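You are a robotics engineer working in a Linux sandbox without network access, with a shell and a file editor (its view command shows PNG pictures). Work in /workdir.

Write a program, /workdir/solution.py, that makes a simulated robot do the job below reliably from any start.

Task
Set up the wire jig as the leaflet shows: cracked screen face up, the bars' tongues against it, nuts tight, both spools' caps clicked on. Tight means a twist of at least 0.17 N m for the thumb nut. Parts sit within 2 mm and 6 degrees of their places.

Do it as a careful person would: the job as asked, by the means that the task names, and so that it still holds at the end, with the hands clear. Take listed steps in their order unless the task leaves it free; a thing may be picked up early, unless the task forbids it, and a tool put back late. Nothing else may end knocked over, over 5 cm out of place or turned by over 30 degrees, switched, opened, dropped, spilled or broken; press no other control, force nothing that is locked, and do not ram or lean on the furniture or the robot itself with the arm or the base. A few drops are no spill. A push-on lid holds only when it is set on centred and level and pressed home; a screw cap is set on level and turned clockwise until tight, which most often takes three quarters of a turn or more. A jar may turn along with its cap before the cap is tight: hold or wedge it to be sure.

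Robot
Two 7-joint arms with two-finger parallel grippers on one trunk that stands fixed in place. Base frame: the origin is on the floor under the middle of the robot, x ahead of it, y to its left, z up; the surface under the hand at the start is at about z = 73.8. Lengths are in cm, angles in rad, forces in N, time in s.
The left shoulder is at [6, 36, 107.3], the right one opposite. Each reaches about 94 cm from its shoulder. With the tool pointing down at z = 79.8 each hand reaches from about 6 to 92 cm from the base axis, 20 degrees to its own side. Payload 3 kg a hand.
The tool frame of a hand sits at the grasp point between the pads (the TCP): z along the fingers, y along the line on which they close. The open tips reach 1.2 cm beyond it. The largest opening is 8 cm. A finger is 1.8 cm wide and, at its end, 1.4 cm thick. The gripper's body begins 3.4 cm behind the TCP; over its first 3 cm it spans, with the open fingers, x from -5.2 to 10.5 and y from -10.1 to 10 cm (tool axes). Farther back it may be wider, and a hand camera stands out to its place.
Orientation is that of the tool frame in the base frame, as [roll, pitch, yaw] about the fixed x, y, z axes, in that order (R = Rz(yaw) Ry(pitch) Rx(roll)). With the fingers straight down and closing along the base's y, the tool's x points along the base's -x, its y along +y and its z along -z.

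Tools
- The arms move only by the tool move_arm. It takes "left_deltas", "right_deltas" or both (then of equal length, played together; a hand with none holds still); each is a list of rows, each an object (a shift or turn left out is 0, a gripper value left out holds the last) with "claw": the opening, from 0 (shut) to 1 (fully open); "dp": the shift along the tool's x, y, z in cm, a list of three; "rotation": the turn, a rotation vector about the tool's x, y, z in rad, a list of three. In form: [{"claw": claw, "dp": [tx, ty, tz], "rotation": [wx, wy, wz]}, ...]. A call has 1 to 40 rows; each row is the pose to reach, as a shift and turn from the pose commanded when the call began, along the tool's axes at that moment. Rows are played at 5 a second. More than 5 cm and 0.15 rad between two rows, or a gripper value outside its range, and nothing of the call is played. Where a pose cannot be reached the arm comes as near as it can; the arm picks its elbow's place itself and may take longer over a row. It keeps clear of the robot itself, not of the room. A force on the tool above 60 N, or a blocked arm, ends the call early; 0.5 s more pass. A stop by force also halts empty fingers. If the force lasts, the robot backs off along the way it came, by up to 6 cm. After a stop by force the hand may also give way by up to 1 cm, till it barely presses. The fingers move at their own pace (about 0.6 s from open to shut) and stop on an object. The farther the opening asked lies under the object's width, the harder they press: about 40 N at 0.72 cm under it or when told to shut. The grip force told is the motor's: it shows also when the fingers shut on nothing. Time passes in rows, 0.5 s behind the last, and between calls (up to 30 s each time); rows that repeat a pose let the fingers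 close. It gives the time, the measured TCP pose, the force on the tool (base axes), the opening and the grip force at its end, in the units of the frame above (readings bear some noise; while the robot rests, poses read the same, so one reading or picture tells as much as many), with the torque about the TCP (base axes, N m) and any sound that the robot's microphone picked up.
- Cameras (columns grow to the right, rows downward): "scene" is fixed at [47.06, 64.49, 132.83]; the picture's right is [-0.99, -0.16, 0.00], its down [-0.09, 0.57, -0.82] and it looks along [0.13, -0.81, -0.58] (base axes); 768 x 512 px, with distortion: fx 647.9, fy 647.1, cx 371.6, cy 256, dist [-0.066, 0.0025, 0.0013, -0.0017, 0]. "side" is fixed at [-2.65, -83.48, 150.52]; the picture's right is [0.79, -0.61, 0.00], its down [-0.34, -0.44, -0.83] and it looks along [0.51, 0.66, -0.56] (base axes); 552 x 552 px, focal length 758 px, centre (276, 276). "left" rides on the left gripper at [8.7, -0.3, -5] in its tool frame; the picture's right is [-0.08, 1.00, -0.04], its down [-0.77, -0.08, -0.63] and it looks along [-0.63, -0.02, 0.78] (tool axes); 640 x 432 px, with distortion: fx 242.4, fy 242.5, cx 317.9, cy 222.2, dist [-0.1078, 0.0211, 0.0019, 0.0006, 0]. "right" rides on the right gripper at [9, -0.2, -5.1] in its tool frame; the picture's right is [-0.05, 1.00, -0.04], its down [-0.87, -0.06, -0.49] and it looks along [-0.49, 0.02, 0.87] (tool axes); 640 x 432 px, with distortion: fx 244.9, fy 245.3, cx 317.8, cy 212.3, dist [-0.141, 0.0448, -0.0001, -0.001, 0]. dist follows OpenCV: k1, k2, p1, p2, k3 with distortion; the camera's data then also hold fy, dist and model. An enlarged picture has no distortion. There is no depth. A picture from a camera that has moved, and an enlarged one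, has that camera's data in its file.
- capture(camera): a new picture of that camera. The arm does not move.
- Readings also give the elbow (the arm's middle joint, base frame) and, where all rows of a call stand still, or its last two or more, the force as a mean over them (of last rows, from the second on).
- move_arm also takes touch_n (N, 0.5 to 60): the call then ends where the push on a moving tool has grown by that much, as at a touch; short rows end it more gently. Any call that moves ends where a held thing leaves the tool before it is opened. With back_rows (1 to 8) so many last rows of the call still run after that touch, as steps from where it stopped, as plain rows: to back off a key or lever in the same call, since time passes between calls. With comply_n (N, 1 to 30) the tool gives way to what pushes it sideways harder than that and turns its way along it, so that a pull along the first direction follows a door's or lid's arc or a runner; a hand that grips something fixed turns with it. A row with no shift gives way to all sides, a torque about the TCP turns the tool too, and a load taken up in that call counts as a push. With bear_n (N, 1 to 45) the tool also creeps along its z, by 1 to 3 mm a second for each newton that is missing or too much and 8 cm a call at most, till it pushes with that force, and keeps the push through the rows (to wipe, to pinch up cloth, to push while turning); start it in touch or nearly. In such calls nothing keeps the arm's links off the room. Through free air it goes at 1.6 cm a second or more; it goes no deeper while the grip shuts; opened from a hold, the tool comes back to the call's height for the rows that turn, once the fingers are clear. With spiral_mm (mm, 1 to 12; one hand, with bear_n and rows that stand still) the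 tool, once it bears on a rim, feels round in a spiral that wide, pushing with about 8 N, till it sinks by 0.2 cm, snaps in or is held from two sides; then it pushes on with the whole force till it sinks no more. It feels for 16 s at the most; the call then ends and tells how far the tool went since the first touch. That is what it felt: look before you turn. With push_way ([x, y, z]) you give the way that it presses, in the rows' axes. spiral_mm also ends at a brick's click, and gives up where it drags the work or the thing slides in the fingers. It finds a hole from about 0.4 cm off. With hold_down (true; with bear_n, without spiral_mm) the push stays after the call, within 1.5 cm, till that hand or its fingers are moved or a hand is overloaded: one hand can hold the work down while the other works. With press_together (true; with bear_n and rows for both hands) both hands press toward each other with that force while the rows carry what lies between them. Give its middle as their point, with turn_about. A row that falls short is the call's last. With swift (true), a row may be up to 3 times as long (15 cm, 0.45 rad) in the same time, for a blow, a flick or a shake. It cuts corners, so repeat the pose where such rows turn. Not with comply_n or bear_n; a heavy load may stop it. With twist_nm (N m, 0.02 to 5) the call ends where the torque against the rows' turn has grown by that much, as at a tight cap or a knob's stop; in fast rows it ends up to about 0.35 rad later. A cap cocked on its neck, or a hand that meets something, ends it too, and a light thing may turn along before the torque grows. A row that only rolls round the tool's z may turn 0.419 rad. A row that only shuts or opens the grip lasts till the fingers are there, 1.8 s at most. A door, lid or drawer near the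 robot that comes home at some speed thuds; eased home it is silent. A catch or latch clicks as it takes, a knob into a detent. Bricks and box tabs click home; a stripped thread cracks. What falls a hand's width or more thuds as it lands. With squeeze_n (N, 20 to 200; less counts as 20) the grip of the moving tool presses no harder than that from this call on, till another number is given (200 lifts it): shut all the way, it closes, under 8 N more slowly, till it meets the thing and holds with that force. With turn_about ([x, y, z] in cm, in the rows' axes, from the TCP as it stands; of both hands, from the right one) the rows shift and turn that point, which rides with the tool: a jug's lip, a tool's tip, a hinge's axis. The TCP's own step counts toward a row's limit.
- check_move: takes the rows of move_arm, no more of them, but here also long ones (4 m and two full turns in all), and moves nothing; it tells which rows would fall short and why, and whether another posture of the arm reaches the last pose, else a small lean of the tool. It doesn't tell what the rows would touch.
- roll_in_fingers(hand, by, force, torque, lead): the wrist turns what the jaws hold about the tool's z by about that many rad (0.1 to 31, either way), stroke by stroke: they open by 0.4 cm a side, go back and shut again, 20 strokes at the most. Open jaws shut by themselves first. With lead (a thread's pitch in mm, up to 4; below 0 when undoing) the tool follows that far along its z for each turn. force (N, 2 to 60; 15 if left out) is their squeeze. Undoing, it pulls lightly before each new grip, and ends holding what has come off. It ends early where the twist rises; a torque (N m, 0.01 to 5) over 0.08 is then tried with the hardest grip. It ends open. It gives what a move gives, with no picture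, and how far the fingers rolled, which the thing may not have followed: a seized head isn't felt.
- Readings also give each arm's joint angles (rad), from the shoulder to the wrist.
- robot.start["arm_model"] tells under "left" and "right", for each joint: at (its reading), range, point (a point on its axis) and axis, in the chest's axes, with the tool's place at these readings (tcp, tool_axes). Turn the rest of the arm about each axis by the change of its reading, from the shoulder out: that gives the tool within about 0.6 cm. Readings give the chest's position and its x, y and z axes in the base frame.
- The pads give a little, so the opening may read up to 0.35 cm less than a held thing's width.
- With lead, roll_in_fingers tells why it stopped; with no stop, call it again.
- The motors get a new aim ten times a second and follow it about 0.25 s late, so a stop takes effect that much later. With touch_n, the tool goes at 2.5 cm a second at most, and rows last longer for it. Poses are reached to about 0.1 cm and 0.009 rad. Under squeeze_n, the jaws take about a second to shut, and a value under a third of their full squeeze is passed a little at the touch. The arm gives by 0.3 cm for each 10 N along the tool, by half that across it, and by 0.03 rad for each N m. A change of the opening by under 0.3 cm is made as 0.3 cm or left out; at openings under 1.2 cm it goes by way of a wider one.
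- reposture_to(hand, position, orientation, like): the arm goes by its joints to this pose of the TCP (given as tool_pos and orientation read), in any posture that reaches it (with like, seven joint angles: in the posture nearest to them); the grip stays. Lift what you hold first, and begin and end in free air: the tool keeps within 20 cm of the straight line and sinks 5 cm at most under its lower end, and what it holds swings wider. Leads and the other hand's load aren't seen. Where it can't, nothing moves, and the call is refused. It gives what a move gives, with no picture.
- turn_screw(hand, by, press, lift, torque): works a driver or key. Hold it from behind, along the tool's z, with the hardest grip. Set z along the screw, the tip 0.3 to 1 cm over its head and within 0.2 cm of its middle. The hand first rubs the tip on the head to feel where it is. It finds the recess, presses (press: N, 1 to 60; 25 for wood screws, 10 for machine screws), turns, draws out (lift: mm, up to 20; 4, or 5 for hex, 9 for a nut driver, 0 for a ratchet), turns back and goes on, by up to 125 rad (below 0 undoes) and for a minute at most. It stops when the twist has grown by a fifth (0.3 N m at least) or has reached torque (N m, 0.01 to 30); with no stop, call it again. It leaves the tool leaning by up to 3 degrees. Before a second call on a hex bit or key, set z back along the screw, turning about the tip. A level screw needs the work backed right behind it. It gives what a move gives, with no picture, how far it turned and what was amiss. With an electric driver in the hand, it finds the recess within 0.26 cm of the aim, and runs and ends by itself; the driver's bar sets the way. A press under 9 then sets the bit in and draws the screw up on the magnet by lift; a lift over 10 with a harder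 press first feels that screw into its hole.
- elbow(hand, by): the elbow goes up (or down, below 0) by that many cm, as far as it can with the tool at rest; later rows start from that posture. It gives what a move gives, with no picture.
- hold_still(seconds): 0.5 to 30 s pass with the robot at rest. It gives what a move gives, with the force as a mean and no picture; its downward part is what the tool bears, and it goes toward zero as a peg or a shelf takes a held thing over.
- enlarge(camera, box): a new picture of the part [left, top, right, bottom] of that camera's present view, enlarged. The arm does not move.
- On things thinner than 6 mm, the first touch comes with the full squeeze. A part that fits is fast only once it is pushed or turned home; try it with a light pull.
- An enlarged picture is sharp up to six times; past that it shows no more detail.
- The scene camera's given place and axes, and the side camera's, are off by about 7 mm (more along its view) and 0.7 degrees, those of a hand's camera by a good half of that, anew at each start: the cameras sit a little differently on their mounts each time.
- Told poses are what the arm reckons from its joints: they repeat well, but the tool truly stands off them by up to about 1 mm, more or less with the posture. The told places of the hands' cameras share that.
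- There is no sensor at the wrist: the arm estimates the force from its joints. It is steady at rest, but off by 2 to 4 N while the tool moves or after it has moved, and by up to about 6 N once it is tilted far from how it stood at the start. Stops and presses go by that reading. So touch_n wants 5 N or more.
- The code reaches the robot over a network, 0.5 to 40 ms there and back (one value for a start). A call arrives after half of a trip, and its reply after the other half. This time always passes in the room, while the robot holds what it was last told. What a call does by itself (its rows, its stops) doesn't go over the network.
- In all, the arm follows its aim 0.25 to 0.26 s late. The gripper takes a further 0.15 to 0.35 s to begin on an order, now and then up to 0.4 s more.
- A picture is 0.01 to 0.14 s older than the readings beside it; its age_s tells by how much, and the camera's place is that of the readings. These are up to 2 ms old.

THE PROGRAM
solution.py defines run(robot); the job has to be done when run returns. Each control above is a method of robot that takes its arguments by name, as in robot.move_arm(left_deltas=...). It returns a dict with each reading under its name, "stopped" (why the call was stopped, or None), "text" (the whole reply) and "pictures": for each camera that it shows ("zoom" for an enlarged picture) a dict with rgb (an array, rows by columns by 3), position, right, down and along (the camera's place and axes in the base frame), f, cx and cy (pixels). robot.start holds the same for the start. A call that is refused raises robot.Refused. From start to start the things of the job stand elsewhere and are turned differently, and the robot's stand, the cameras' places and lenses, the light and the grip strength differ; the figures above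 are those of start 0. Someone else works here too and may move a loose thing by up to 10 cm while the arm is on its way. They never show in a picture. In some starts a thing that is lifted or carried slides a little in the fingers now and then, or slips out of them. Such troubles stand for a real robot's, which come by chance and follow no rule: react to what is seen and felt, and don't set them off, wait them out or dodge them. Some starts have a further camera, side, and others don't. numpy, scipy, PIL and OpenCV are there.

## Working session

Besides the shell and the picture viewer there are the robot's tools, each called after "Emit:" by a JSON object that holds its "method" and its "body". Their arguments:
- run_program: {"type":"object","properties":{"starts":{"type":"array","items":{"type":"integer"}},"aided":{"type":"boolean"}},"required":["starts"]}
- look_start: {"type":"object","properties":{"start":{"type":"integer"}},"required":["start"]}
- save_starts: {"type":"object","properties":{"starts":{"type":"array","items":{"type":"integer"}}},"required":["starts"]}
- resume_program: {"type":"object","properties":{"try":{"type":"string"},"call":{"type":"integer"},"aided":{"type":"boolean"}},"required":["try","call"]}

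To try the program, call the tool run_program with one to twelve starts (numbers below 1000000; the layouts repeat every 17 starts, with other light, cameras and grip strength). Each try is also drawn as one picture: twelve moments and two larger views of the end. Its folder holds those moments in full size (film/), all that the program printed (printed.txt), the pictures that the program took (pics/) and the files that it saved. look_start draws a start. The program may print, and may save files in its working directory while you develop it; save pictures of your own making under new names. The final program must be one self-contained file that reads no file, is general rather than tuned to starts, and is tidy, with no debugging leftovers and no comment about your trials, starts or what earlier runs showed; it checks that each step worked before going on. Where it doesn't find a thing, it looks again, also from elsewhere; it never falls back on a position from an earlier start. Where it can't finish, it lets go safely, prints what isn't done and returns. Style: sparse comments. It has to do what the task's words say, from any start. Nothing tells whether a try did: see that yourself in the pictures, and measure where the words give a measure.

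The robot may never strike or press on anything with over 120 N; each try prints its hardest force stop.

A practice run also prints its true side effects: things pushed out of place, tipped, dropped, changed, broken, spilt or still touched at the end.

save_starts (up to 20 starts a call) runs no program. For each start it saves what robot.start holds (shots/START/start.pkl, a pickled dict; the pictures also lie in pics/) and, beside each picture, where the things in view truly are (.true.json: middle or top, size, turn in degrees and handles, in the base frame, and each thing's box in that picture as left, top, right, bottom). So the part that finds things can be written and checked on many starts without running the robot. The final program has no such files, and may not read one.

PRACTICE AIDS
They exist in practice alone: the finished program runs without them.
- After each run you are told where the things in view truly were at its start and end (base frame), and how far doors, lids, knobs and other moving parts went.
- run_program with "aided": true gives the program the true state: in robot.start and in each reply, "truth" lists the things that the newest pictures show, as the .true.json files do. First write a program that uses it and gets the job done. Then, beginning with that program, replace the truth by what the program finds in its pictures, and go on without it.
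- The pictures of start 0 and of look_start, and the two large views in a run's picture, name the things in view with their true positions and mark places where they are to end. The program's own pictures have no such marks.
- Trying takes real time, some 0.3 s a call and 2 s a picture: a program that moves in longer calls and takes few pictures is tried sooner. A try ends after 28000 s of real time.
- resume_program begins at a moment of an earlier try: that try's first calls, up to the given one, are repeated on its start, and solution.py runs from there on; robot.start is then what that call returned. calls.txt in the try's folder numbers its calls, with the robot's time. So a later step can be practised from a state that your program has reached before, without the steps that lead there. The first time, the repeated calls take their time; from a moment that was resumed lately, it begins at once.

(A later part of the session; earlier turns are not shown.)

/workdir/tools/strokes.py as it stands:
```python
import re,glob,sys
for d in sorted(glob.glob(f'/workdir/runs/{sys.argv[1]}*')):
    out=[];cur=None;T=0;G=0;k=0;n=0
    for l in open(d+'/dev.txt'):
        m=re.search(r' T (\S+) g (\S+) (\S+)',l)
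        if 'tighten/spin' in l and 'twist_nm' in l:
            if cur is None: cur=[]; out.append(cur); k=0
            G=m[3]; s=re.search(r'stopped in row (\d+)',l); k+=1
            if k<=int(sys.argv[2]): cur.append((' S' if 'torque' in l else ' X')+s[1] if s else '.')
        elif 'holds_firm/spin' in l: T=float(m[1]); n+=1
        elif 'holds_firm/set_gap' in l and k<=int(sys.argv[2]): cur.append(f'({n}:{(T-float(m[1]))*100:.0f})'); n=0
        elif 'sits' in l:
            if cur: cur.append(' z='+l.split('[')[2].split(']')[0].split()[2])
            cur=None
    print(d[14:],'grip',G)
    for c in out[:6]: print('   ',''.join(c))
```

```bash
cd /workdir && grep "Trouble\|PLAN\|SURVEY\| part " runs/030_start1714/dev.txt | cut -c1-170 | head -24; for s in 1705 1710; do echo $s; grep -B7 -A4 "60 N" runs/030_start$s/dev.txt | grep -v " fit " | cut -c1-220; done
```

```text
[60] SURVEY 1.0062 13 bar[67.8, 21.7, 74.0]0.90 bar[72.0, 14.3, 74.0]0.88 bar[90.1, 19.5, 73.4]0.84 bar[75.7, 18.2, 74.0]0.71 cap[59.7, -11.6, 74.0]0.79 cap[60.6, -23.0, 
[65]    part screen 1.00 [63.899 -1.566 74.737] d [ 0.004 -0.091  0.02 ] r [ 0.1  0.4 -0. ] slope 0 1.8
[65] PLAN screen 6.1 right pitch -16 slopes 0 0 w 5.7 at [63.899 -1.566 74.737] to [79.702 -1.409 75.762]
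[97]    part bar 0.95 [67.76  21.644 73.978] d [-0.028 -0.021 -0.014] r [ 0.   0.5 -0.3] slope 0 1.8
[97] PLAN bar 2.1 left pitch 0 slopes 0 0 w 1.3 at [67.76  21.644 73.978] to [78.404  7.437 75.365]
[117]    part bar 0.98 [72.026 14.236 73.993] d [ 0.071 -0.076 -0.013] r [-0.5  0.3  0. ] slope 0 1.8
[117] PLAN bar 1.5 left pitch 0 slopes 0 0 w 1.3 at [72.026 14.236 73.993] to [73.901  7.514 75.407]
[137]    part bar 0.97 [75.704 18.268 73.99 ] d [ 0.014  0.023 -0.004] r [-0.  -0.1 -0. ] slope 0 1.8
[137] PLAN bar 2.2 left pitch 0 slopes 0 0 w 1.3 at [75.704 18.268 73.99 ] to [61.689  8.765 74.001]
[149]    part bar 0.97 [61.671  8.762 74.022] d [-0.019 -0.003  0.021] r [0.  0.  0.2] slope 0 1.8
[149] PLAN bar 1.3 right pitch 0 slopes 0 0 w 1.3 at [61.671  8.762 74.022] to [ 77.923 -10.59   75.427]
[171]    part bar 0.00 [90.134 19.472 73.432] d [0. 0. 0.] r [ 0.  0. -0.] slope 10 1.8
[174]    part bar 0.00 [90.134 19.472 73.432] d [0. 0. 0.] r [ 0.  0. -0.] slope 10 4
[174] PRINT Trouble: the bar is no longer where it lay
[198]    part spool 0.86 [ 67.898 -24.829  74.014] d [ 0.013 -0.036  0.006] r [ 0.  -0.   0.5] slope 0 4
[198] SURVEY 1.0062 11 bar[95.0, 16.6, 73.4]0.85 cap[59.6, -11.6, 74.0]0.79 cap[60.6, -23.0, 74.0]0.77 nut[84.0, -20.8, 74.0]0.88 nut[78.2, -16.5, 74.0]0.87 nut[85.7, -16
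[216] PRINT Trouble: no bar can be gripped
[237] SURVEY 1.0062 9 bar[94.9, 16.5, 73.4]0.85 cap[60.7, -23.0, 74.0]0.88 cap[59.7, -11.6, 74.0]0.83 nut[85.7, -16.5, 74.0]0.92 nut[78.2, -16.5, 74.0]0.90 nut[76.7, -23.
[257] PRINT Trouble: no bar can be gripped
[278] SURVEY 1.0062 8 bar[94.9, 16.5, 73.4]0.83 cap[59.7, -11.6, 74.0]0.84 cap[60.7, -23.0, 74.0]0.83 nut[85.7, -16.6, 74.0]0.90 nut[84.0, -20.8, 74.0]0.88 nut[78.2, -16.
[298] PRINT Trouble: no bar can be gripped
[319] SURVEY 1.0062 9 bar[94.9, 16.5, 73.4]0.82 cap[59.7, -11.6, 74.0]0.92 cap[60.6, -23.0, 74.0]0.83 nut[78.3, -16.5, 74.0]0.89 nut[85.8, -16.6, 74.0]0.89 nut[76.7, -23.
[337] PRINT Trouble: no bar can be gripped
[361]    part spool 0.86 [ 67.868 -24.824  74.002] d [-0.076  0.008 -0.006] r [0.2 0.  0.5] slope 0 4
1705
[598]    sits far cap 0.97 [ 0.012 -0.006 -0.008] [ 0.   0.1 -0. ]
[599] travel/move R15 t 1113.9 [35.21, -34.3, 79.2] F [-0.2, 0.4, 0.0] T 0.22 g 4.5 0.0 J 1.8 0.7 -1.3 -0.7 
[601]    part cap 0.90 [ 35.147 -34.429  73.995] d [-0.043 -0.03  -0.001] r [-0.   0.2 -4.2] slope 0 1.8
[601] PLAN cap 3.6 right pitch 0 slopes 0 0 w 1.5 at [ 35.147 -34.429  73.995] to [56.707 -9.966 77.526]
[602] straddle/move R1 t 1118.3 [35.15, -34.33, 77.66] F [0.9, -0.7, -0.7] T 0.0 g 3.02 0.1 J 1.7 0.7 -1.2 -0.7 
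[603] <genexpr>/feel R5 touch_n=8 t 1119.8 [35.18, -34.32, 75.83] F [-0.3, -0.3, 4.7] T 0.31 g 2.45 0.4 J 1.6 0.7 -1.1 -0.8 
[604] pick/set_gap R2 squeeze_n=20 t 1121.0 [35.2, -34.36, 75.89] F [1.9, 0.5, 4.2] T 0.12 g 1.48 16.2 J 1.6 0.7 -1.1 -0.8 stopped in row 1 (right hand): the force on the tool passed its limit at 60 N (the readings are f
[605] travel/move R15 t 1124.5 [56.77, -9.88, 81.31] F [-0.2, 0.2, 0.9] T 0.17 g 1.48 16.5 J 1.4 0.8 -0.9 -1.5  stops so far: 1, the hardest at 60 N stops so far
--
[608] insert/move R1 t 1128.3 [56.77, -9.88, 80.68] F [-0.2, 0.6, 1.6] T 0.15 g 1.48 16.4 J 1.4 0.8 -0.9 -1.5  stops so far: 1, the hardest at 60 N stops so far
[611] insert/move R1 t 1130.6 [56.76, -9.88, 80.47] F [0.3, -0.1, 2.0] T 0.15 g 1.48 16.4 J 1.4 0.8 -0.9 -1.5  stops so far: 1, the hardest at 60 N stops so far
[612] insert/feel R4 touch_n=6 t 1131.7 [56.76, -9.88, 80.28] F [0.2, -0.1, 0.9] T 0.21 g 1.48 16.1 J 1.4 0.8 -0.9 -1.5 stopped in row 3 (right hand): touch stops so far: 1, the hardest at 60 N stops so far
[613] insert/spiral R2 bear_n=8 spiral_mm=3 push_way=[ 0. -0.  1.] t 1149.4 [56.69, -9.87, 79.51] F [0.6, -14.8, 8.9] T 0.07 g 1.48 16.2 J 1.3 0.8 -0.9 -1.5  the right tool went since the first touch: [-0.04, 0.05, -0.02
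[614] let_go/set_gap R2 t 1150.9 [56.68, -9.89, 79.52] F [0.3, -1.0, -0.4] T 0.06 g 2.38 0.1 J 1.3 0.8 -0.9 -1.5  stops so far: 1, the hardest at 60 N stops so far
[615] rise/move R1 t 1151.7 [56.51, -9.2, 82.71] F [1.4, -0.6, -1.0] T -0.05 g 2.38 0.1 J 1.4 0.7 -0.9 -1.5  stops so far: 1, the hardest at 60 N stops so far
[617]    sits near cap 0.92 [ 0.001 -0.038  0.149] [ 0.1 -0.1 -0. ]
[618] rise/move R5 t 1155.6 [56.52, -9.32, 101.97] F [0.2, 0.4, -0.5] T 0.02 g 2.38 0.1 J 1.7 0.4 -1.3 -1.2  stops so far: 1, the hardest at 60 N stops so far
[619] park/move R11 t 1158.3 [40.0, -47.96, 107.99] F [0.9, 0.9, -0.1] T 0.03 g 2.38 0.0 J 2.0 0.8 -2.4 -0.8  stops so far: 1, the hardest at 60 N stops so far
[620] travel/straighten Rposition=[ 40.   -47.96 107.99] orientation=[ 3.14 -0.    3.14] like=[ 0.   -0.5   0.    2.6   0.    1.05  0.  ] t 1162.7 [39.94, -47.97, 107.98] F [0.9, 0.5, -0.7] T -0.01 g 2.38 0.1 J -0.1 -0.6
[621] travel/move R15 t 1168.4 [56.95, -9.92, 82.08] F [1.0, -0.7, -0.8] T -0.06 g 0.0 0.1 J 0.4 0.5 0.1 -0.8  stops so far: 1, the hardest at 60 N stops so far
[622] press_home/set_gap R2 t 1169.3 [56.96, -9.92, 82.07] F [1.0, -0.7, -0.8] T -0.06 g 0.0 0.1 J 0.4 0.5 0.1 -0.8  stops so far: 1, the hardest at 60 N stops so far
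[623] press_home/feel R11 touch_n=6 t 1171.9 [56.77, -9.89, 80.47] F [1.6, -0.3, 1.9] T 0.03 g 0.0 0.1 J 0.4 0.5 0.1 -0.8 stopped in row 10 (right hand): touch stops so far: 1, the hardest at 60 N stops so far
[624] fit_part/press_home R1 t 1172.6 [56.8, -9.87, 80.46] F [0.6, -0.5, 8.6] T 0.03 g 0.0 0.1 J 0.4 0.5 0.1 -0.8  stops so far: 1, the hardest at 60 N stops so far
[625] fit_part/press_home R1 t 1173.3 [56.81, -9.88, 80.45] F [-0.2, -0.7, 11.7] T 0.03 g 0.0 0.1 J 0.4 0.5 0.1 -0.8  stops so far: 1, the hardest at 60 N stops so far
[626] fit_part/press_home R1 t 1174.0 [56.82, -9.88, 80.44] F [-2.1, -1.8, 16.4] T 0.03 g 0.0 0.0 J 0.4 0.5 0.1 -0.8  stops so far: 1, the hardest at 60 N stops so far
[627] fit_part/press_home R1 t 1174.7 [56.83, -9.86, 80.42] F [-4.6, -3.2, 23.1] T 0.04 g 0.0 0.1 J 0.4 0.5 0.1 -0.8  stops so far: 1, the hardest at 60 N stops so far
[628] fit_part/press_home R1 t 1175.4 [56.82, -9.86, 80.41] F [-3.2, -3.1, 26.5] T 0.03 g 0.0 0.1 J 0.4 0.5 0.1 -0.8  stops so far: 1, the hardest at 60 N stops so far
[629] fit_part/press_home R1 t 1176.1 [56.81, -9.86, 80.33] F [-3.7, -3.6, 28.7] T 0.03 g 0.0 0.0 J 0.4 0.5 0.1 -0.8  heard: snap stops so far: 1, the hardest at 60 N heard stops so far
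[630] press_home/move R4 t 1177.4 [56.82, -9.92, 82.92] F [0.9, -0.2, -2.5] T 0.0 g 0.0 0.2 J 0.3 0.5 0.1 -0.8  stops so far: 1, the hardest at 60 N stops so far
[631] press_home/set_gap R2 t 1178.7 [56.82, -9.92, 82.92] F [0.9, -0.2, -2.4] T 0.0 g 3.6 0.1 J 0.3 0.5 0.1 -0.8  stops so far: 1, the hardest at 60 N stops so far
--
[633]    sits near cap 0.92 [ 0.01 -0.03  0.04] [ 0.   0.1 -0. ]
[634] travel/move R4 t 1184.5 [62.62, -11.07, 80.3] F [0.6, -1.3, 1.0] T 0.13 g 7.6 0.1 J 0.3 0.6 0.1 -0.8  stops so far: 1, the hardest at 60 N stops so far
[636]    sits cracked screen 0.98 [0.033 0.009 0.057] [-0.   0.1  0.1]
[637] rise/move R6 t 1187.6 [62.61, -11.15, 102.0] F [0.8, 0.9, -1.9] T 0.16 g 7.6 0.1 J 0.3 0.3 0.2 -0.9  stops so far: 1, the hardest at 60 N stops so far
[638] park/move R11 t 1191.0 [40.1, -47.92, 107.89] F [0.2, -0.3, 0.4] T 0.01 g 7.6 0.1 J -0.2 -0.6 -0.1 -0.3  stops so far: 1, the hardest at 60 N stops so far
[638] PRINT The wire jig is set up.
[638] REAL 1849 CPU 131
1710
[93] insert/move L1 t 181.8 [71.02, 1.66, 81.03] F [2.4, 0.6, -1.3] T 0.09 g 1.31 29.9 J 0.2 1.0 0.4 -1.0 
[96] insert/move L1 t 183.7 [71.11, 1.7, 80.77] F [1.4, 0.4, -1.6] T 0.21 g 1.31 30.5 J 0.2 1.0 0.4 -1.0 
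[97] insert/feel L4 touch_n=6 t 185.0 [71.08, 1.72, 80.03] F [1.9, -0.7, -0.4] T 0.11 g 1.31 30.0 J 0.2 1.0 0.4 -1.0 
[98] insert/feel L12 touch_n=8 t 187.9 [71.09, 1.75, 78.1] F [0.1, -1.4, 4.4] T 0.03 g 1.31 30.1 J 0.2 1.0 0.4 -1.0 
[99] insert/bed_in L6 t 189.6 [71.09, 1.72, 78.1] F [2.4, 1.8, 1.7] T 0.13 g 1.31 30.1 J 0.2 1.0 0.4 -1.0 
[100] let_go/set_gap L2 t 190.4 [71.06, 1.66, 78.05] F [1.6, 0.7, -1.0] T 0.02 g 1.6 0.1 J 0.2 1.0 0.4 -1.0 stopped in row 1 (left hand): the force on the tool passed its limit at 60 N (the readings are from after the st
[101] rise/move L1 t 191.2 [71.02, 1.65, 81.53] F [0.9, 0.7, -1.0] T 0.15 g 1.6 0.0 J 0.2 1.0 0.4 -1.0  stops so far: 1, the hardest at 60 N stops so far
[103]    sits far left bar 0.89 [ 0.005  0.011 -0.006] [-0.2 -0.3 -0.4]
[104] travel/move L24 t 199.4 [76.49, 11.85, 80.36] F [3.4, 2.1, 0.0] T -0.12 g 4.32 0.1 J 0.4 1.0 -0.1 1.6  stops so far: 1, the hardest at 60 N stops so far
[106]    part bar 0.95 [76.421 11.729 75.15 ] d [-0.059 -0.045  0.019] r [0.1 0.3 0.1] slope 0 1.8
[106] PLAN bar 2.0 left pitch 0 slopes 0 0 w 1.3 at [76.421 11.729 75.15 ] to [66.602  2.094 76.537]
[107] straddle/move L1 t 205.4 [76.42, 11.77, 78.78] F [2.3, 0.5, -2.0] T 0.01 g 2.21 0.0 J 0.4 1.0 -0.1 1.6  stops so far: 1, the hardest at 60 N stops so far
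[108] <genexpr>/feel L6 touch_n=8 t 207.1 [76.44, 11.71, 76.73] F [1.4, 1.1, -0.9] T 0.23 g 2.21 0.0 J 0.4 1.0 -0.1 1.6  stops so far: 1, the hardest at 60 N stops so far
[109] pick/set_gap L2 squeeze_n=40 t 208.8 [76.48, 11.73, 76.82] F [1.3, 0.6, -0.6] T 0.15 g 1.31 30.5 J 0.4 1.0 -0.1 1.6  stops so far: 1, the hardest at 60 N stops so far
[110] travel/move L25 t 214.4 [66.61, 1.98, 81.75] F [1.5, 1.2, 0.0] T 0.1 g 1.31 29.8 J 0.1 0.8 0.4 -0.9  stops so far: 1, the hardest at 60 N stops so far
[113] insert/move L1 t 216.3 [66.53, 2.01, 81.2] F [1.3, 0.0, 0.1] T -0.07 g 1.31 29.7 J 0.1 0.8 0.5 -0.9  stops so far: 1, the hardest at 60 N stops so far
[116] insert/move L1 t 218.3 [66.62, 2.15, 80.9] F [1.6, -0.8, 1.3] T 0.09 g 1.31 29.9 J 0.1 0.8 0.5 -0.9  stops so far: 1, the hardest at 60 N stops so far
[117] insert/feel L4 touch_n=6 t 219.6 [66.63, 2.1, 80.17] F [2.6, -0.2, -0.6] T -0.01 g 1.31 29.7 J 0.1 0.9 0.5 -0.9  stops so far: 1, the hardest at 60 N stops so far
[118] insert/feel L12 touch_n=8 t 222.9 [66.63, 2.14, 78.37] F [3.8, 0.4, -1.7] T 0.1 g 1.31 29.7 J 0.1 0.9 0.4 -0.9 stopped in row 12 (left hand): touch stops so far: 1, the hardest at 60 N stops so far
[119] insert/bed_in L6 t 224.6 [66.65, 2.06, 78.35] F [1.5, 2.8, 3.4] T 0.08 g 1.31 30.0 J 0.1 0.9 0.4 -0.9  stops so far: 1, the hardest at 60 N stops so far
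[120] let_go/set_gap L2 t 226.2 [66.64, 2.05, 78.35] F [3.3, 0.0, -1.1] T 0.07 g 2.21 0.0 J 0.1 0.9 0.4 -0.9  stops so far: 1, the hardest at 60 N stops so far
[121] rise/move L1 t 227.0 [66.58, 2.05, 81.64] F [1.4, 1.8, -0.1] T 0.17 g 2.21 0.0 J 0.1 0.8 0.5 -0.9  stops so far: 1, the hardest at 60 N stops so far
[123]    sits near left bar 0.81 [-0.003  0.028  0.074] [-0.4  0.7 -0.2]
[124] rise/move L6 t 254.8 [66.59, 2.04, 102.0] F [3.1, 1.6, -0.6] T 0.07 g 2.21 0.1 J 0.1 0.6 0.6 -1.0  stops so far: 1, the hardest at 60 N stops so far
[125] park/move L14 t 258.8 [39.93, 47.88, 107.92] F [2.9, 1.1, -0.1] T 0.01 g 2.21 0.1 J -0.5 -0.6 0.2 -0.4  stops so far: 1, the hardest at 60 N stops so far
[126] travel/move R20 t 264.1 [70.46, 11.0, 80.31] F [0.7, -1.9, 2.0] T 0.05 g 4.29 0.1 J 0.4 1.2 0.3 -0.9  stops so far: 1, the hardest at 60 N stops so far
[128]    part bar 0.99 [70.577 11.064 75.119] d [-0.043 -0.007 -0.007] r [0.1 0.  0.1] slope 0 1.8
[128] PLAN bar 4.1 right pitch -8 slopes 0 0 w 1.3 at [70.577 11.064 75.119] to [ 69.482 -16.188  76.533]
[129] straddle/move R1 t 271.9 [70.47, 10.92, 78.74] F [1.3, -2.2, -0.9] T 0.07 g 2.21 0.0 J 0.4 1.2 0.3 -0.9  stops so far: 1, the hardest at 60 N stops so far
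[130] <genexpr>/feel R5 touch_n=8 t 273.5 [70.43, 10.96, 76.7] F [0.4, -1.6, 1.9] T 0.04 g 2.21 0.2 J 0.4 1.2 0.3 -0.9  stops so far: 1, the hardest at 60 N stops so far
[131] pick/set_gap R2 squeeze_n=40 t 274.8 [70.46, 10.93, 76.7] F [1.1, -1.5, 0.0] T 0.08 g 1.31 29.7 J 0.4 1.2 0.3 -0.9  stops so far: 1, the hardest at 60 N stops so far
[132] travel/move R10 t 277.4 [69.38, -16.4, 81.6] F [1.5, -2.0, 0.5] T 0.0 g 1.31 30.0 J -0.0 0.7 0.3 -1.1  stops so far: 1, the hardest at 60 N stops so far
[135] insert/move R1 t 279.4 [69.31, -16.31, 81.08] F [1.1, -1.9, 1.3] T -0.09 g 1.31 30.2 J -0.0 0.7 0.3 -1.1  stops so far: 1, the hardest at 60 N stops so far
[138] insert/move R1 t 281.5 [69.32, -16.3, 80.84] F [-0.2, -2.2, 0.7] T 0.01 g 1.31 29.8 J -0.0 0.7 0.3 -1.1  stops so far: 1, the hardest at 60 N stops so far
[139] insert/feel R5 touch_n=6 t 283.0 [69.37, -16.3, 80.05] F [2.1, -0.7, 0.3] T 0.07 g 1.31 30.4 J -0.0 0.7 0.3 -1.1  stops so far: 1, the hardest at 60 N stops so far
[140] insert/feel R12 touch_n=8 t 285.3 [69.28, -16.3, 78.77] F [0.9, 2.1, 0.5] T -0.01 g 1.31 29.7 J -0.0 0.8 0.3 -1.1 stopped in row 9 (right hand): touch stops so far: 1, the hardest at 60 N stops so far
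[141] insert/move R2 t 286.2 [69.32, -16.41, 80.94] F [1.3, -1.7, -0.2] T -0.03 g 1.31 29.8 J -0.0 0.7 0.3 -1.1  stops so far: 1, the hardest at 60 N stops so far
[144] insert/move R1 t 288.2 [69.3, -16.36, 80.85] F [0.1, -0.9, 0.8] T 0.0 g 1.31 30.0 J -0.0 0.7 0.3 -1.1  stops so far: 1, the hardest at 60 N stops so far
[145] insert/feel R4 touch_n=6 t 289.5 [69.29, -16.34, 80.1] F [0.7, -0.9, 0.7] T 0.13 g 1.31 30.1 J -0.0 0.7 0.3 -1.1  stops so far: 1, the hardest at 60 N stops so far
[146] insert/feel R12 touch_n=8 t 292.1 [69.28, -16.37, 78.79] F [0.2, 0.8, 1.8] T 0.08 g 1.31 30.5 J -0.0 0.8 0.3 -1.1 stopped in row 10 (right hand): touch stops so far: 1, the hardest at 60 N stops so far
[147] insert/move R2 t 293.0 [69.26, -16.37, 80.94] F [2.6, -1.4, -0.6] T -0.03 g 1.31 30.1 J -0.0 0.7 0.3 -1.1  stops so far: 1, the hardest at 60 N stops so far
[150] insert/move R1 t 294.9 [69.26, -16.37, 80.77] F [2.2, -1.2, -0.1] T -0.02 g 1.31 30.2 J -0.0 0.7 0.3 -1.1  stops so far: 1, the hardest at 60 N stops so far
[151] insert/feel R4 touch_n=6 t 296.2 [69.36, -16.31, 80.02] F [2.3, -1.3, 2.0] T 0.1 g 1.31 29.6 J -0.0 0.7 0.3 -1.1  stops so far: 1, the hardest at 60 N stops so far
[152] insert/feel R13 touch_n=8 t 299.2 [69.34, -16.43, 78.75] F [1.7, 0.7, 2.5] T -0.11 g 1.31 29.8 J -0.0 0.8 0.3 -1.1 stopped in row 12 (right hand): touch stops so far: 1, the hardest at 60 N stops so far
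[152] PRINT Trouble: the bar does not go down onto its seat
[154] rise/move R2 t 301.6 [69.28, -16.54, 82.73] F [1.5, -0.8, -0.9] T -0.03 g 1.31 30.1 J -0.0 0.7 0.3 -1.1  stops so far: 1, the hardest at 60 N stops so far
[155] travel/move R9 t 304.1 [50.94, 4.52, 78.68] F [2.2, -1.6, 0.8] T 0.03 g 1.31 29.7 J 0.4 0.6 0.3 -0.7  stops so far: 1, the hardest at 60 N stops so far
[156] lay_down/feel R8 touch_n=6 t 306.5 [50.98, 4.48, 76.72] F [2.0, -0.3, 2.5] T 0.01 g 1.31 30.1 J 0.4 0.7 0.3 -0.7 stopped in row 8 (right hand): touch stops so far: 1, the hardest at 60 N stops so far
< truncated lines 113-578 >
...he hardest at 60 N stops so far
[733]    sits far cap 0.96 [-0.015 -0.006  0.142] [0.1 0.1 0. ]
[734] travel/move R3 t 1293.8 [73.94, -7.82, 82.58] F [1.2, -2.3, 1.0] T -0.02 g 0.0 9.0 J 0.4 0.9 0.0 -0.9  stops so far: 1, the hardest at 60 N stops so far
[735] press_home/set_gap R2 t 1294.7 [73.94, -7.81, 82.58] F [1.3, -2.4, 1.0] T -0.04 g 0.0 8.9 J 0.4 0.9 0.0 -0.9  stops so far: 1, the hardest at 60 N stops so far
[736] press_home/feel R11 touch_n=6 t 1297.7 [73.99, -7.78, 80.96] F [1.2, -1.9, 0.9] T -0.03 g 0.0 9.3 J 0.4 0.9 0.0 -0.9 stopped in row 11 (right hand): touch stops so far: 1, the hardest at 60 N stops so far
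[737] fit_part/press_home R1 t 1298.4 [73.99, -7.77, 80.94] F [-0.6, -2.6, 5.5] T -0.05 g 0.0 9.0 J 0.4 0.9 0.0 -0.9  stops so far: 1, the hardest at 60 N stops so far
[738] fit_part/press_home R1 t 1299.1 [73.99, -7.78, 80.92] F [0.0, -1.9, 8.2] T -0.03 g 0.0 8.9 J 0.4 0.9 0.0 -0.9  stops so far: 1, the hardest at 60 N stops so far
[739] fit_part/press_home R1 t 1299.8 [73.96, -7.77, 80.84] F [-0.8, -1.8, 10.1] T 0.01 g 0.0 9.5 J 0.4 0.9 0.0 -0.9  heard: snap stops so far: 1, the hardest at 60 N heard stops so far
[740] press_home/move R4 t 1301.1 [73.93, -7.81, 83.5] F [2.2, -1.2, -0.7] T -0.03 g 0.0 8.7 J 0.4 0.9 0.0 -0.9  stops so far: 1, the hardest at 60 N stops so far
[741] press_home/set_gap R2 t 1302.4 [73.92, -7.78, 83.51] F [0.9, -0.8, -0.7] T -0.04 g 3.58 0.0 J 0.4 0.9 0.0 -0.9  stops so far: 1, the hardest at 60 N stops so far
[743]    sits far cap 0.91 [-0.021 -0.032  0.029] [0.1 0.2 0. ]
[743] PRINT Trouble: no loose cap is to be seen
[745] let_go/set_gap R2 t 1306.5 [73.92, -7.78, 83.51] F [0.9, -0.8, -0.7] T -0.05 g 4.51 0.1 J 0.4 0.9 0.0 -0.9  stops so far: 1, the hardest at 60 N stops so far
[746] rise/move R1 t 1307.2 [73.88, -7.84, 86.96] F [0.5, -2.0, 0.3] T 0.01 g 4.51 0.1 J 0.4 0.8 0.0 -0.9  stops so far: 1, the hardest at 60 N stops so far
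[747] travel/move R14 t 1311.1 [63.09, -6.4, 104.11] F [1.0, -1.8, -0.4] T -0.2 g 8.0 0.0 J 0.5 0.5 -0.1 0.5  stops so far: 1, the hardest at 60 N stops so far
[751] travel/move R8 t 1314.9 [57.07, -27.89, 104.02] F [1.7, -1.6, 0.7] T 0.05 g 8.0 0.1 J 0.4 0.1 -0.2 0.2  stops so far: 1, the hardest at 60 N stops so far
[755] travel/move R8 t 1318.0 [59.13, -5.98, 104.0] F [-0.9, -1.6, -0.2] T 0.1 g 8.0 0.0 J 0.6 0.3 -0.1 0.5  stops so far: 1, the hardest at 60 N stops so far
[759] rise/move R1 t 1319.8 [59.13, -6.01, 104.01] F [-0.4, -1.1, -0.7] T 0.11 g 8.0 0.1 J 0.6 0.3 -0.1 0.5  stops so far: 1, the hardest at 60 N stops so far
[760] park/move R12 t 1322.7 [39.94, -47.94, 107.93] F [0.3, -0.4, 0.8] T 0.09 g 8.0 0.1 J 0.2 -0.7 -0.5 -0.1  stops so far: 1, the hardest at 60 N stops so far
[761] travel/move L12 t 1325.6 [61.16, 15.76, 104.35] F [2.2, 1.5, 1.1] T 0.05 g 8.0 0.1 J 0.1 0.3 0.2 0.3  stops so far: 1, the hardest at 60 N stops so far
[764] SURVEY 1.0041 1 cap[46.6, -26.4, 75.1]0.86
[765] travel/move L13 t 1331.8 [62.12, -6.66, 83.54] F [2.2, 1.3, -1.1] T 0.05 g 3.58 0.1 J 0.4 0.8 0.4 -0.5  stops so far: 1, the hardest at 60 N stops so far
[767]    sits near cap 0.1 [-0.012 -0.007 -0.065] [ 0.6 -1.2 -0. ]
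[768] travel/move L8 t 1336.1 [62.02, -6.6, 83.62] F [1.6, 1.6, -1.1] T 0.01 g 3.58 0.0 J 0.3 0.8 0.5 -1.2  stops so far: 1, the hardest at 60 N stops so far
[770]    sits near cap 0.17 [-0.018  0.013 -0.055] [-0.9 -1.6 -0. ]
[771] travel/move L8 t 1340.6 [68.05, -7.18, 80.9] F [3.4, 0.4, -1.9] T 0.08 g 7.58 0.1 J 0.4 1.0 0.3 -0.5  stops so far: 1, the hardest at 60 N stops so far
[773]    sits cracked screen 0.99 [-0.149  0.002  0.113] [ 0.1  0.5 -0.4]
[774] travel/move L8 t 1345.3 [68.0, -7.21, 80.79] F [3.3, 1.4, -1.6] T 0.09 g 7.58 0.0 J 0.3 1.1 0.4 -1.3  stops so far: 1, the hardest at 60 N stops so far
[776]    sits cracked screen 0.98 [-0.15   0.004  0.109] [-0.1  0.5 -0.5]
[777] travel/move L6 t 1348.8 [62.03, -6.61, 82.84] F [2.8, 0.9, -1.8] T 0.01 g 6.08 0.1 J 0.3 0.8 0.4 -0.7  stops so far: 1, the hardest at 60 N stops so far
[779]    sits near spool 0.94 [-0.005  0.005  0.011] [ 0. -0. -0.]
[780] travel/move L4 t 1352.0 [67.69, -10.16, 81.55] F [2.7, 1.5, -1.2] T 0.09 g 7.97 0.0 J 0.4 1.1 0.4 -0.9  stops so far: 1, the hardest at 60 N stops so far
[782]    part screen 0.93 [68.04  -7.044 77.01 ] d [ 0.008 -0.002  0.02 ] r [-0.5 -0.1  0. ] slope 0 1.8
[782] PLAN screen 3.5 left pitch 0 slopes 0 0 w 5.7 at [68.04  -7.044 77.01 ] to [68.082 -7.278 76.885]
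[783] straddle/move L1 t 1367.4 [67.76, -10.11, 80.09] F [3.1, 1.4, -0.5] T -0.05 g 6.78 0.1 J 0.4 1.1 0.4 -0.9  stops so far: 1, the hardest at 60 N stops so far
[784] <genexpr>/feel L5 touch_n=8 t 1368.9 [67.7, -10.15, 78.13] F [3.6, 2.3, -1.6] T 0.02 g 6.46 0.1 J 0.4 1.2 0.4 -0.9  stops so far: 1, the hardest at 60 N stops so far
[785] pick/set_gap L2 squeeze_n=20 t 1370.4 [67.71, -10.14, 78.14] F [3.1, 2.0, -1.7] T 0.02 g 5.6 17.9 J 0.4 1.2 0.4 -0.9  stops so far: 1, the hardest at 60 N stops so far
[786] travel/move L4 t 1371.9 [67.74, -10.32, 79.2] F [2.1, 2.0, -0.2] T -0.03 g 5.6 18.2 J 0.4 1.1 0.4 -0.9  stops so far: 1, the hardest at 60 N stops so far
[789] insert/move L1 t 1373.9 [67.75, -10.36, 78.73] F [3.3, 2.5, -0.5] T 0.07 g 5.6 18.4 J 0.4 1.1 0.4 -0.9  stops so far: 1, the hardest at 60 N stops so far
[792] insert/move L1 t 1375.9 [67.65, -10.4, 78.49] F [3.7, 3.4, -0.5] T 0.08 g 5.6 18.2 J 0.4 1.1 0.4 -0.9  stops so far: 1, the hardest at 60 N stops so far
[793] insert/feel L5 touch_n=8 t 1377.4 [67.84, -10.45, 78.25] F [2.5, 3.7, 6.0] T 0.06 g 5.6 18.2 J 0.4 1.2 0.4 -0.9  stops so far: 1, the hardest at 60 N stops so far
[794] insert/bed_in L6 t 1379.1 [67.82, -10.44, 78.24] F [3.8, 3.1, 4.2] T 0.07 g 5.6 18.0 J 0.4 1.2 0.4 -0.9  stops so far: 1, the hardest at 60 N stops so far
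[795] let_go/set_gap L2 t 1380.9 [67.82, -10.45, 78.24] F [4.2, 2.9, -0.4] T 0.02 g 6.5 0.1 J 0.4 1.2 0.4 -0.9  stops so far: 1, the hardest at 60 N stops so far
[796] rise/move L1 t 1381.6 [67.68, -10.35, 81.38] F [3.5, 1.4, -2.6] T 0.1 g 6.5 0.1 J 0.4 1.1 0.4 -0.9  stops so far: 1, the hardest at 60 N stops so far
[798]    sits cracked screen 0.91 [0.15  0.105 0.153] [ 0.9 -0.9  0.1]
[799] travel/move L11 t 1386.9 [68.1, -7.2, 80.99] F [3.0, 0.3, -1.2] T -0.04 g 7.62 0.0 J 0.5 1.0 0.2 0.2  stops so far: 1, the hardest at 60 N stops so far
[801]    sits cracked screen 0.99 [0.14  0.096 0.183] [ 1.4 -0.8 -0. ]
[801] PRINT Trouble: the screen does not sit right
[803] let_go/set_gap L2 t 1391.1 [68.11, -7.2, 80.87] F [3.2, -0.2, -2.0] T -0.04 g 8.0 0.3 J 0.5 1.0 0.2 0.2  stops so far: 1, the hardest at 60 N stops so far
[804] rise/move L1 t 1391.8 [68.05, -7.17, 84.31] F [3.3, 0.1, -2.5] T 0.01 g 8.0 0.0 J 0.5 0.9 0.2 0.2  stops so far: 1, the hardest at 60 N stops so far
[805] travel/move L8 t 1393.9 [63.19, -6.37, 104.38] F [1.5, 2.2, -0.1] T 0.08 g 8.0 0.0 J 0.5 0.8 0.2 0.5  stops so far: 1, the hardest at 60 N stops so far
[809] travel/move L7 t 1399.0 [65.8, 11.48, 104.36] F [1.8, 2.8, 0.9] T 0.04 g 8.0 0.0 J 0.3 0.5 0.1 0.3  stops so far: 1, the hardest at 60 N stops so far
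[813] travel/move L8 t 1402.3 [61.87, -8.89, 104.43] F [3.3, 1.1, -0.4] T 0.01 g 8.0 0.0 J 0.5 0.8 0.2 0.6  stops so far: 1, the hardest at 60 N stops so far
[817] rise/move L1 t 1404.0 [61.87, -8.88, 104.42] F [3.3, 1.1, -0.5] T 0.01 g 8.0 0.2 J 0.5 0.8 0.2 0.6  stops so far: 1, the hardest at 60 N stops so far
[818] park/move L16 t 1407.7 [39.92, 48.02, 107.82] F [4.2, 0.9, -0.8] T 0.06 g 8.0 0.1 J -0.0 -0.6 -0.3 -0.2  stops so far: 1, the hardest at 60 N stops so far
[819] travel/move R9 t 1410.2 [61.71, -32.44, 103.99] F [0.3, -0.9, -0.6] T -0.07 g 8.0 0.1 J 0.4 0.2 -0.4 0.1  stops so far: 1, the hardest at 60 N stops so far
[822] SURVEY 1.0041 2 cap[46.6, -26.4, 75.1]0.87 screen[68.1, -7.3, 77.0]1.00
[823] travel/move R11 t 1418.2 [67.87, -7.19, 80.79] F [0.2, -1.3, -0.2] T 0.01 g 7.62 0.1 J 0.5 0.8 -0.1 -0.2  stops so far: 1, the hardest at 60 N stops so far
[825]    sits cracked screen 1.0 [0.148 0.101 0.182] [ 1.6 -0.5  0.1]
[826] travel/move R17 t 1424.6 [67.88, -7.17, 80.81] F [2.1, -1.0, 0.1] T 0.0 g 7.62 0.0 J 0.2 0.8 0.2 -2.0  stops so far: 1, the hardest at 60 N stops so far
[828]    sits cracked screen 0.92 [0.145 0.084 0.157] [ 1.  -0.2 -0.2]
[829] travel/move R12 t 1429.3 [62.01, -6.69, 82.8] F [1.9, -1.3, 0.1] T -0.03 g 6.11 0.1 J 0.5 0.6 0.0 -0.8  stops so far: 1, the hardest at 60 N stops so far
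[831]    sits near spool 0.93 [0.015 0.001 0.026] [-0.   0.2 -0. ]
[832] rise/move R5 t 1432.1 [61.96, -6.65, 101.9] F [1.2, -1.1, -1.1] T -0.21 g 6.11 0.1 J 0.5 0.3 0.0 -0.8  stops so far: 1, the hardest at 60 N stops so far
[833] park/move R12 t 1435.8 [39.89, -47.85, 108.1] F [1.4, 0.1, 1.0] T -0.04 g 6.11 0.1 J -0.0 -0.6 -0.3 -0.2  stops so far: 1, the hardest at 60 N stops so far
[834] travel/move L21 t 1440.5 [67.86, -10.54, 81.67] F [3.9, 1.7, -0.2] T 0.02 g 8.0 0.0 J 0.6 1.1 0.1 -1.0  stops so far: 1, the hardest at 60 N stops so far
[836]    part screen 0.91 [68.122 -7.374 77.047] d [-0.032  0.041 -0.031] r [0.3 1.  0.2] slope 0 1.8
[836] PLAN screen 3.6 left pitch 0 slopes 0 0 w 5.7 at [68.122 -7.374 77.047] to [67.968 -7.133 76.87 ]
[837] straddle/move L1 t 1456.8 [67.88, -10.46, 80.05] F [1.7, 0.7, -0.2] T 0.1 g 6.78 0.0 J 0.6 1.1 0.1 -1.0  stops so far: 1, the hardest at 60 N stops so far
[838] <genexpr>/feel L5 touch_n=8 t 1458.3 [67.82, -10.49, 78.15] F [3.3, 2.9, 0.1] T 0.02 g 6.5 0.0 J 0.6 1.1 0.1 -1.0  stops so far: 1, the hardest at 60 N stops so far
[839] pick/set_gap L2 squeeze_n=20 t 1459.8 [67.81, -10.47, 78.12] F [3.1, 2.9, -0.5] T 0.04 g 5.6 18.1 J 0.6 1.1 0.1 -1.0  stops so far: 1, the hardest at 60 N stops so far
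[840] travel/move L4 t 1461.1 [67.7, -10.22, 79.18] F [3.9, 2.1, 0.2] T 0.04 g 5.6 17.8 J 0.6 1.1 0.2 -1.0  stops so far: 1, the hardest at 60 N stops so far
[843] insert/move L1 t 1463.1 [67.59, -10.29, 78.51] F [3.6, 1.8, -0.3] T 0.1 g 5.6 17.3 J 0.6 1.1 0.2 -1.0  stops so far: 1, the hardest at 60 N stops so far
[846] insert/move L1 t 1465.1 [67.71, -10.22, 78.31] F [3.4, 0.0, 1.5] T 0.06 g 5.6 18.1 J 0.6 1.1 0.1 -1.0  stops so far: 1, the hardest at 60 N stops so far
[847] insert/feel L5 touch_n=8 t 1466.7 [67.75, -10.3, 77.99] F [1.9, 1.0, 7.4] T 0.15 g 5.6 17.4 J 0.6 1.2 0.1 -1.0  stops so far: 1, the hardest at 60 N stops so far
[848] insert/bed_in L6 t 1468.4 [67.74, -10.32, 77.99] F [2.3, 1.4, 3.7] T 0.09 g 5.6 17.8 J 0.6 1.2 0.1 -1.0  stops so far: 1, the hardest at 60 N stops so far
[849] let_go/set_gap L2 t 1470.1 [67.73, -10.31, 77.99] F [2.5, 0.9, 0.2] T 0.09 g 6.5 0.1 J 0.6 1.2 0.1 -1.0  stops so far: 1, the hardest at 60 N stops so far
[850] rise/move L1 t 1470.8 [67.67, -10.25, 81.13] F [2.0, 1.8, -1.3] T 0.04 g 6.5 0.1 J 0.6 1.1 0.2 -1.0  stops so far: 1, the hardest at 60 N stops so far
[852]    sits cracked screen 0.92 [-0.017 -0.036  0.087] [-0.1  0.3  0.2]
[853] travel/move L9 t 1475.6 [46.56, -26.45, 80.37] F [2.3, 2.3, -0.1] T 0.06 g 4.67 0.0 J 0.9 1.0 0.2 -0.6  stops so far: 1, the hardest at 60 N stops so far
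[855]    part cap 0.91 [ 46.632 -26.393  75.172] d [0.006 0.031 0.042] r [0.1 0.1 5.4] slope 0 1.8
[855] PLAN cap 0.3 left pitch 0 slopes 0 0 w 1.6 at [ 46.632 -26.393  75.172] to [62.015 -6.605 78.085]
[856] straddle/move L1 t 1480.2 [46.66, -26.39, 78.92] F [2.0, -0.8, -0.5] T 0.05 g 2.5 0.0 J 0.9 1.0 0.2 -0.5  stops so far: 1, the hardest at 60 N stops so far
[857] <genexpr>/feel L6 touch_n=8 t 1481.9 [46.63, -26.39, 76.83] F [0.6, -0.6, -0.7] T 0.15 g 2.5 0.1 J 0.9 1.0 0.2 -0.5  stops so far: 1, the hardest at 60 N stops so far
[858] pick/set_gap L2 squeeze_n=20 t 1484.0 [46.62, -26.38, 76.83] F [2.8, -0.3, -1.4] T 0.06 g 1.5 18.0 J 0.9 1.0 0.2 -0.5  stops so far: 1, the hardest at 60 N stops so far
[859] travel/move L10 t 1486.5 [62.09, -6.58, 81.79] F [3.5, 2.0, -0.6] T -0.02 g 1.5 18.3 J 0.5 0.8 0.1 -0.7  stops so far: 1, the hardest at 60 N stops so far
[862] insert/move L1 t 1488.6 [62.0, -6.65, 81.08] F [3.1, 1.7, -0.9] T 0.16 g 1.5 17.9 J 0.5 0.8 0.1 -0.7  stops so far: 1, the hardest at 60 N stops so far
[865] insert/move L1 t 1490.5 [61.98, -6.58, 80.93] F [3.1, 1.4, -1.0] T 0.03 g 1.5 18.0 J 0.5 0.8 0.1 -0.7  stops so far: 1, the hardest at 60 N stops so far
[866] insert/feel L5 touch_n=6 t 1492.0 [62.02, -6.57, 80.18] F [3.1, 1.7, 0.5] T 0.14 g 1.5 18.1 J 0.6 0.8 0.1 -0.7  stops so far: 1, the hardest at 60 N stops so far
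[867] insert/feel L4 touch_n=8 t 1493.4 [62.01, -6.58, 79.87] F [1.0, 3.6, 6.6] T 0.19 g 1.5 17.8 J 0.6 0.8 0.1 -0.7  stops so far: 1, the hardest at 60 N stops so far
[868] let_go/set_gap L2 t 1494.9 [62.01, -6.58, 79.88] F [3.0, 2.2, 0.3] T 0.16 g 2.4 0.0 J 0.6 0.8 0.1 -0.7  stops so far: 1, the hardest at 60 N stops so far
[869] rise/move L1 t 1495.6 [61.93, -6.57, 82.95] F [3.1, 1.6, -1.3] T 0.07 g 2.4 0.0 J 0.6 0.8 0.1 -0.7  stops so far: 1, the hardest at 60 N stops so far
[871]    sits near cap 0.92 [-0.007  0.007  0.148] [-0.   0.1 -0. ]
[872] travel/move L7 t 1500.1 [62.01, -6.62, 82.63] F [3.0, -0.1, -0.8] T 0.0 g 0.0 7.0 J 0.4 0.8 0.3 -1.3  stops so far: 1, the hardest at 60 N stops so far
[873] press_home/set_gap L2 t 1501.0 [62.0, -6.64, 82.62] F [3.2, -0.2, -1.0] T 0.0 g 0.0 6.6 J 0.4 0.8 0.3 -1.3  stops so far: 1, the hardest at 60 N stops so far
[874] press_home/feel L11 touch_n=6 t 1503.9 [62.03, -6.62, 81.04] F [3.4, 0.5, 0.7] T 0.08 g 0.0 6.6 J 0.4 0.8 0.2 -1.3 stopped in row 11 (left hand): touch stops so far: 1, the hardest at 60 N stops so far
[875] fit_part/press_home L1 t 1504.6 [62.03, -6.63, 81.02] F [1.6, 1.8, 5.9] T 0.08 g 0.0 7.1 J 0.4 0.8 0.2 -1.3  stops so far: 1, the hardest at 60 N stops so far
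[876] fit_part/press_home L1 t 1505.3 [62.03, -6.63, 81.01] F [1.8, 1.5, 8.8] T 0.07 g 0.0 7.1 J 0.4 0.8 0.2 -1.3  stops so far: 1, the hardest at 60 N stops so far
[877] fit_part/press_home L1 t 1506.0 [62.01, -6.62, 80.9] F [-0.1, 3.6, 11.6] T 0.12 g 0.0 6.8 J 0.4 0.8 0.2 -1.3  heard: snap stops so far: 1, the hardest at 60 N heard stops so far
[878] press_home/move L4 t 1507.3 [62.05, -6.57, 83.53] F [4.3, 1.5, -2.0] T -0.12 g 0.0 6.7 J 0.4 0.8 0.3 -1.3  stops so far: 1, the hardest at 60 N stops so far
[879] press_home/set_gap L2 t 1508.6 [62.05, -6.57, 83.52] F [4.3, 1.5, -1.9] T -0.12 g 3.58 0.0 J 0.4 0.8 0.3 -1.3  stops so far: 1, the hardest at 60 N stops so far
[881]    sits near cap 0.91 [-0.023 -0.024  0.057] [ 0.  -0.1 -0. ]
[882] travel/move L14 t 1514.5 [68.05, -7.22, 80.84] F [2.6, 1.4, 0.7] T 0.06 g 7.62 0.0 J 0.6 1.0 -0.0 0.1  stops so far: 1, the hardest at 60 N stops so far
[884]    sits cracked screen 1.0 [-0.033 -0.033  0.107] [0.2 0.4 0. ]
[885] rise/move L6 t 1517.5 [68.06, -7.22, 101.92] F [2.4, 2.4, -2.5] T 0.01 g 7.62 0.0 J 0.6 0.8 -0.0 0.1  stops so far: 1, the hardest at 60 N stops so far
[886] park/move L16 t 1521.2 [39.82, 47.99, 108.02] F [2.6, 1.0, 0.6] T 0.08 g 7.62 0.1 J 0.1 -0.7 -0.4 -0.1  stops so far: 1, the hardest at 60 N stops so far
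[886] PRINT The wire jig is set up.
[886] REAL 2239 CPU 242
```

```bash
cd /workdir && ls && wc -l src/*.py && cat tools/build.sh && python tools/strokes.py 030 20 | tail -80
```

```text
__pycache__
dev
old
pics
runs
shots
solution.py
src
start0
tmp
tools
  163 src/a_geom.py
  120 src/b_models.py
  247 src/c_vision.py
  211 src/d_arm.py
  244 src/e_scene.py
  178 src/f_plan.py
  417 src/g_job.py
 1580 total
#!/bin/bash
cd /workdir
if [ -z "$1" ]; then cat src/[a-w]_*.py > solution.py; else cat src/[a-w]_*.py dev/hooks.py "$@" > solution.py; fi
python -m py_compile solution.py && echo built $(wc -l < solution.py)
030_start14 grip 32.0
    ......... S4(1:33)(4:36) z=0.044
    ........ S13(7:38)(1:32) z=0.043
    ........ S13(7:30)(1:31) z=0.003
     S6(7:0)........ S8(7:35)(2:34) z=-0.009
030_start1704 grip 36.3
    ..... S4(7:1).. S8(7:1). S9(1:34)(5:33) z=0.02
    .... S13(7:0).... S6(3:49)(4:39) z=0.038
    ....... S9(7:0). S12(2:23)(1:37) z=0.023
    ......... S8(1:43)(5:41) z=0.
030_start1705 grip 35.2
    .. S12(7:0)...... S13(1:49)(1:15)(2:61) z=0.015
    .... S6(7:-2)..... S7(1:11) S3(1:40)(1:32) z=0.036
    ......... S12(1:27)(1:47) z=-0.001
    ......... S12(1:20) S3(1:59)(1:26) z=0.052
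030_start1706 grip 50.6
    ......... S12(4:31)(2:47) z=0.039
    ......... S12(6:18) S3(1:52)(1:32) z=-0.01
    ......... S13(1:35)(1:37) z=0.024
    ......... S11(3:33)(1:44) z=0.004
030_start1708 grip 39.7
    .... S10(7:-1).. S4(1:51)(3:43) z=0.007
    ...... S13(2:53)(1:41) z=0.018
    ...... S13(1:47)(1:43) z=0.024
    ...... S13(2:28)(1:26) z=0.005
030_start1710 grip 29.7
    ... S13(7:-1)..... S9(5:34)(2:40) z=0.011
    ......... S12(1:21)(1:59) z=0.025
    ......... S12(1:36)(1:42) z=0.004
    .... S12(7:2).... S13(1:30)(1:21) z=0.015
030_start1711 grip 44.7
    ... S10(7:-2).. S13(1:31)(1:80) z=0.014
    ... S10(1:4)... S5(1:31)(1:77) z=0.007
    ...... S6(1:3) S8(1:25)(1:72) z=-0.011
    ...... S10(3:31)(1:87) z=0.009
030_start1712 grip 33.0
    ........ S6(1:35)(5:30) z=0.005
    ........ S4(1:24)(1:33) z=0.061
    ..... S7(7:-2).. S10(1:31)(1:23) z=0.022
    .... S8(7:0). S4(4:-2) S6(7:-1). S12(1:31)(1:16)(2:26) z=-0.002
030_start1713 grip 40.7
    ....... S11(3:26)(1:63) z=0.03
    ....... S10(1:46)(2:18)(2:23) z=0.01
    .. S13(7:4) S12(7:4)... S11(3:25)(1:16)(1:56) z=0.037
    .. S4(7:0)..... S8(1:46)(1:82) z=0.019
030_start1714 grip 0
030_start1715 grip 43.9
    ... S4(7:2).... S6(3:33)(1:72) z=0.007
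    ....... S10(2:20) S3(1:21)(1:58) z=-0.01
    ....... S5(7:0) S4(1:3) S4(2:46)(1:46) z=0.027
    ....... S11(1:54)(1:52) z=-0.004
030_start1716 grip 51.8
    ........ S12(1:41)(1:65) z=0.007
    ........ S13(3:36)(4:61) z=-0.003
    ........ S13(1:46)(1:66) z=0.023
    ........ S13(1:46)(1:61) z=0.001
```

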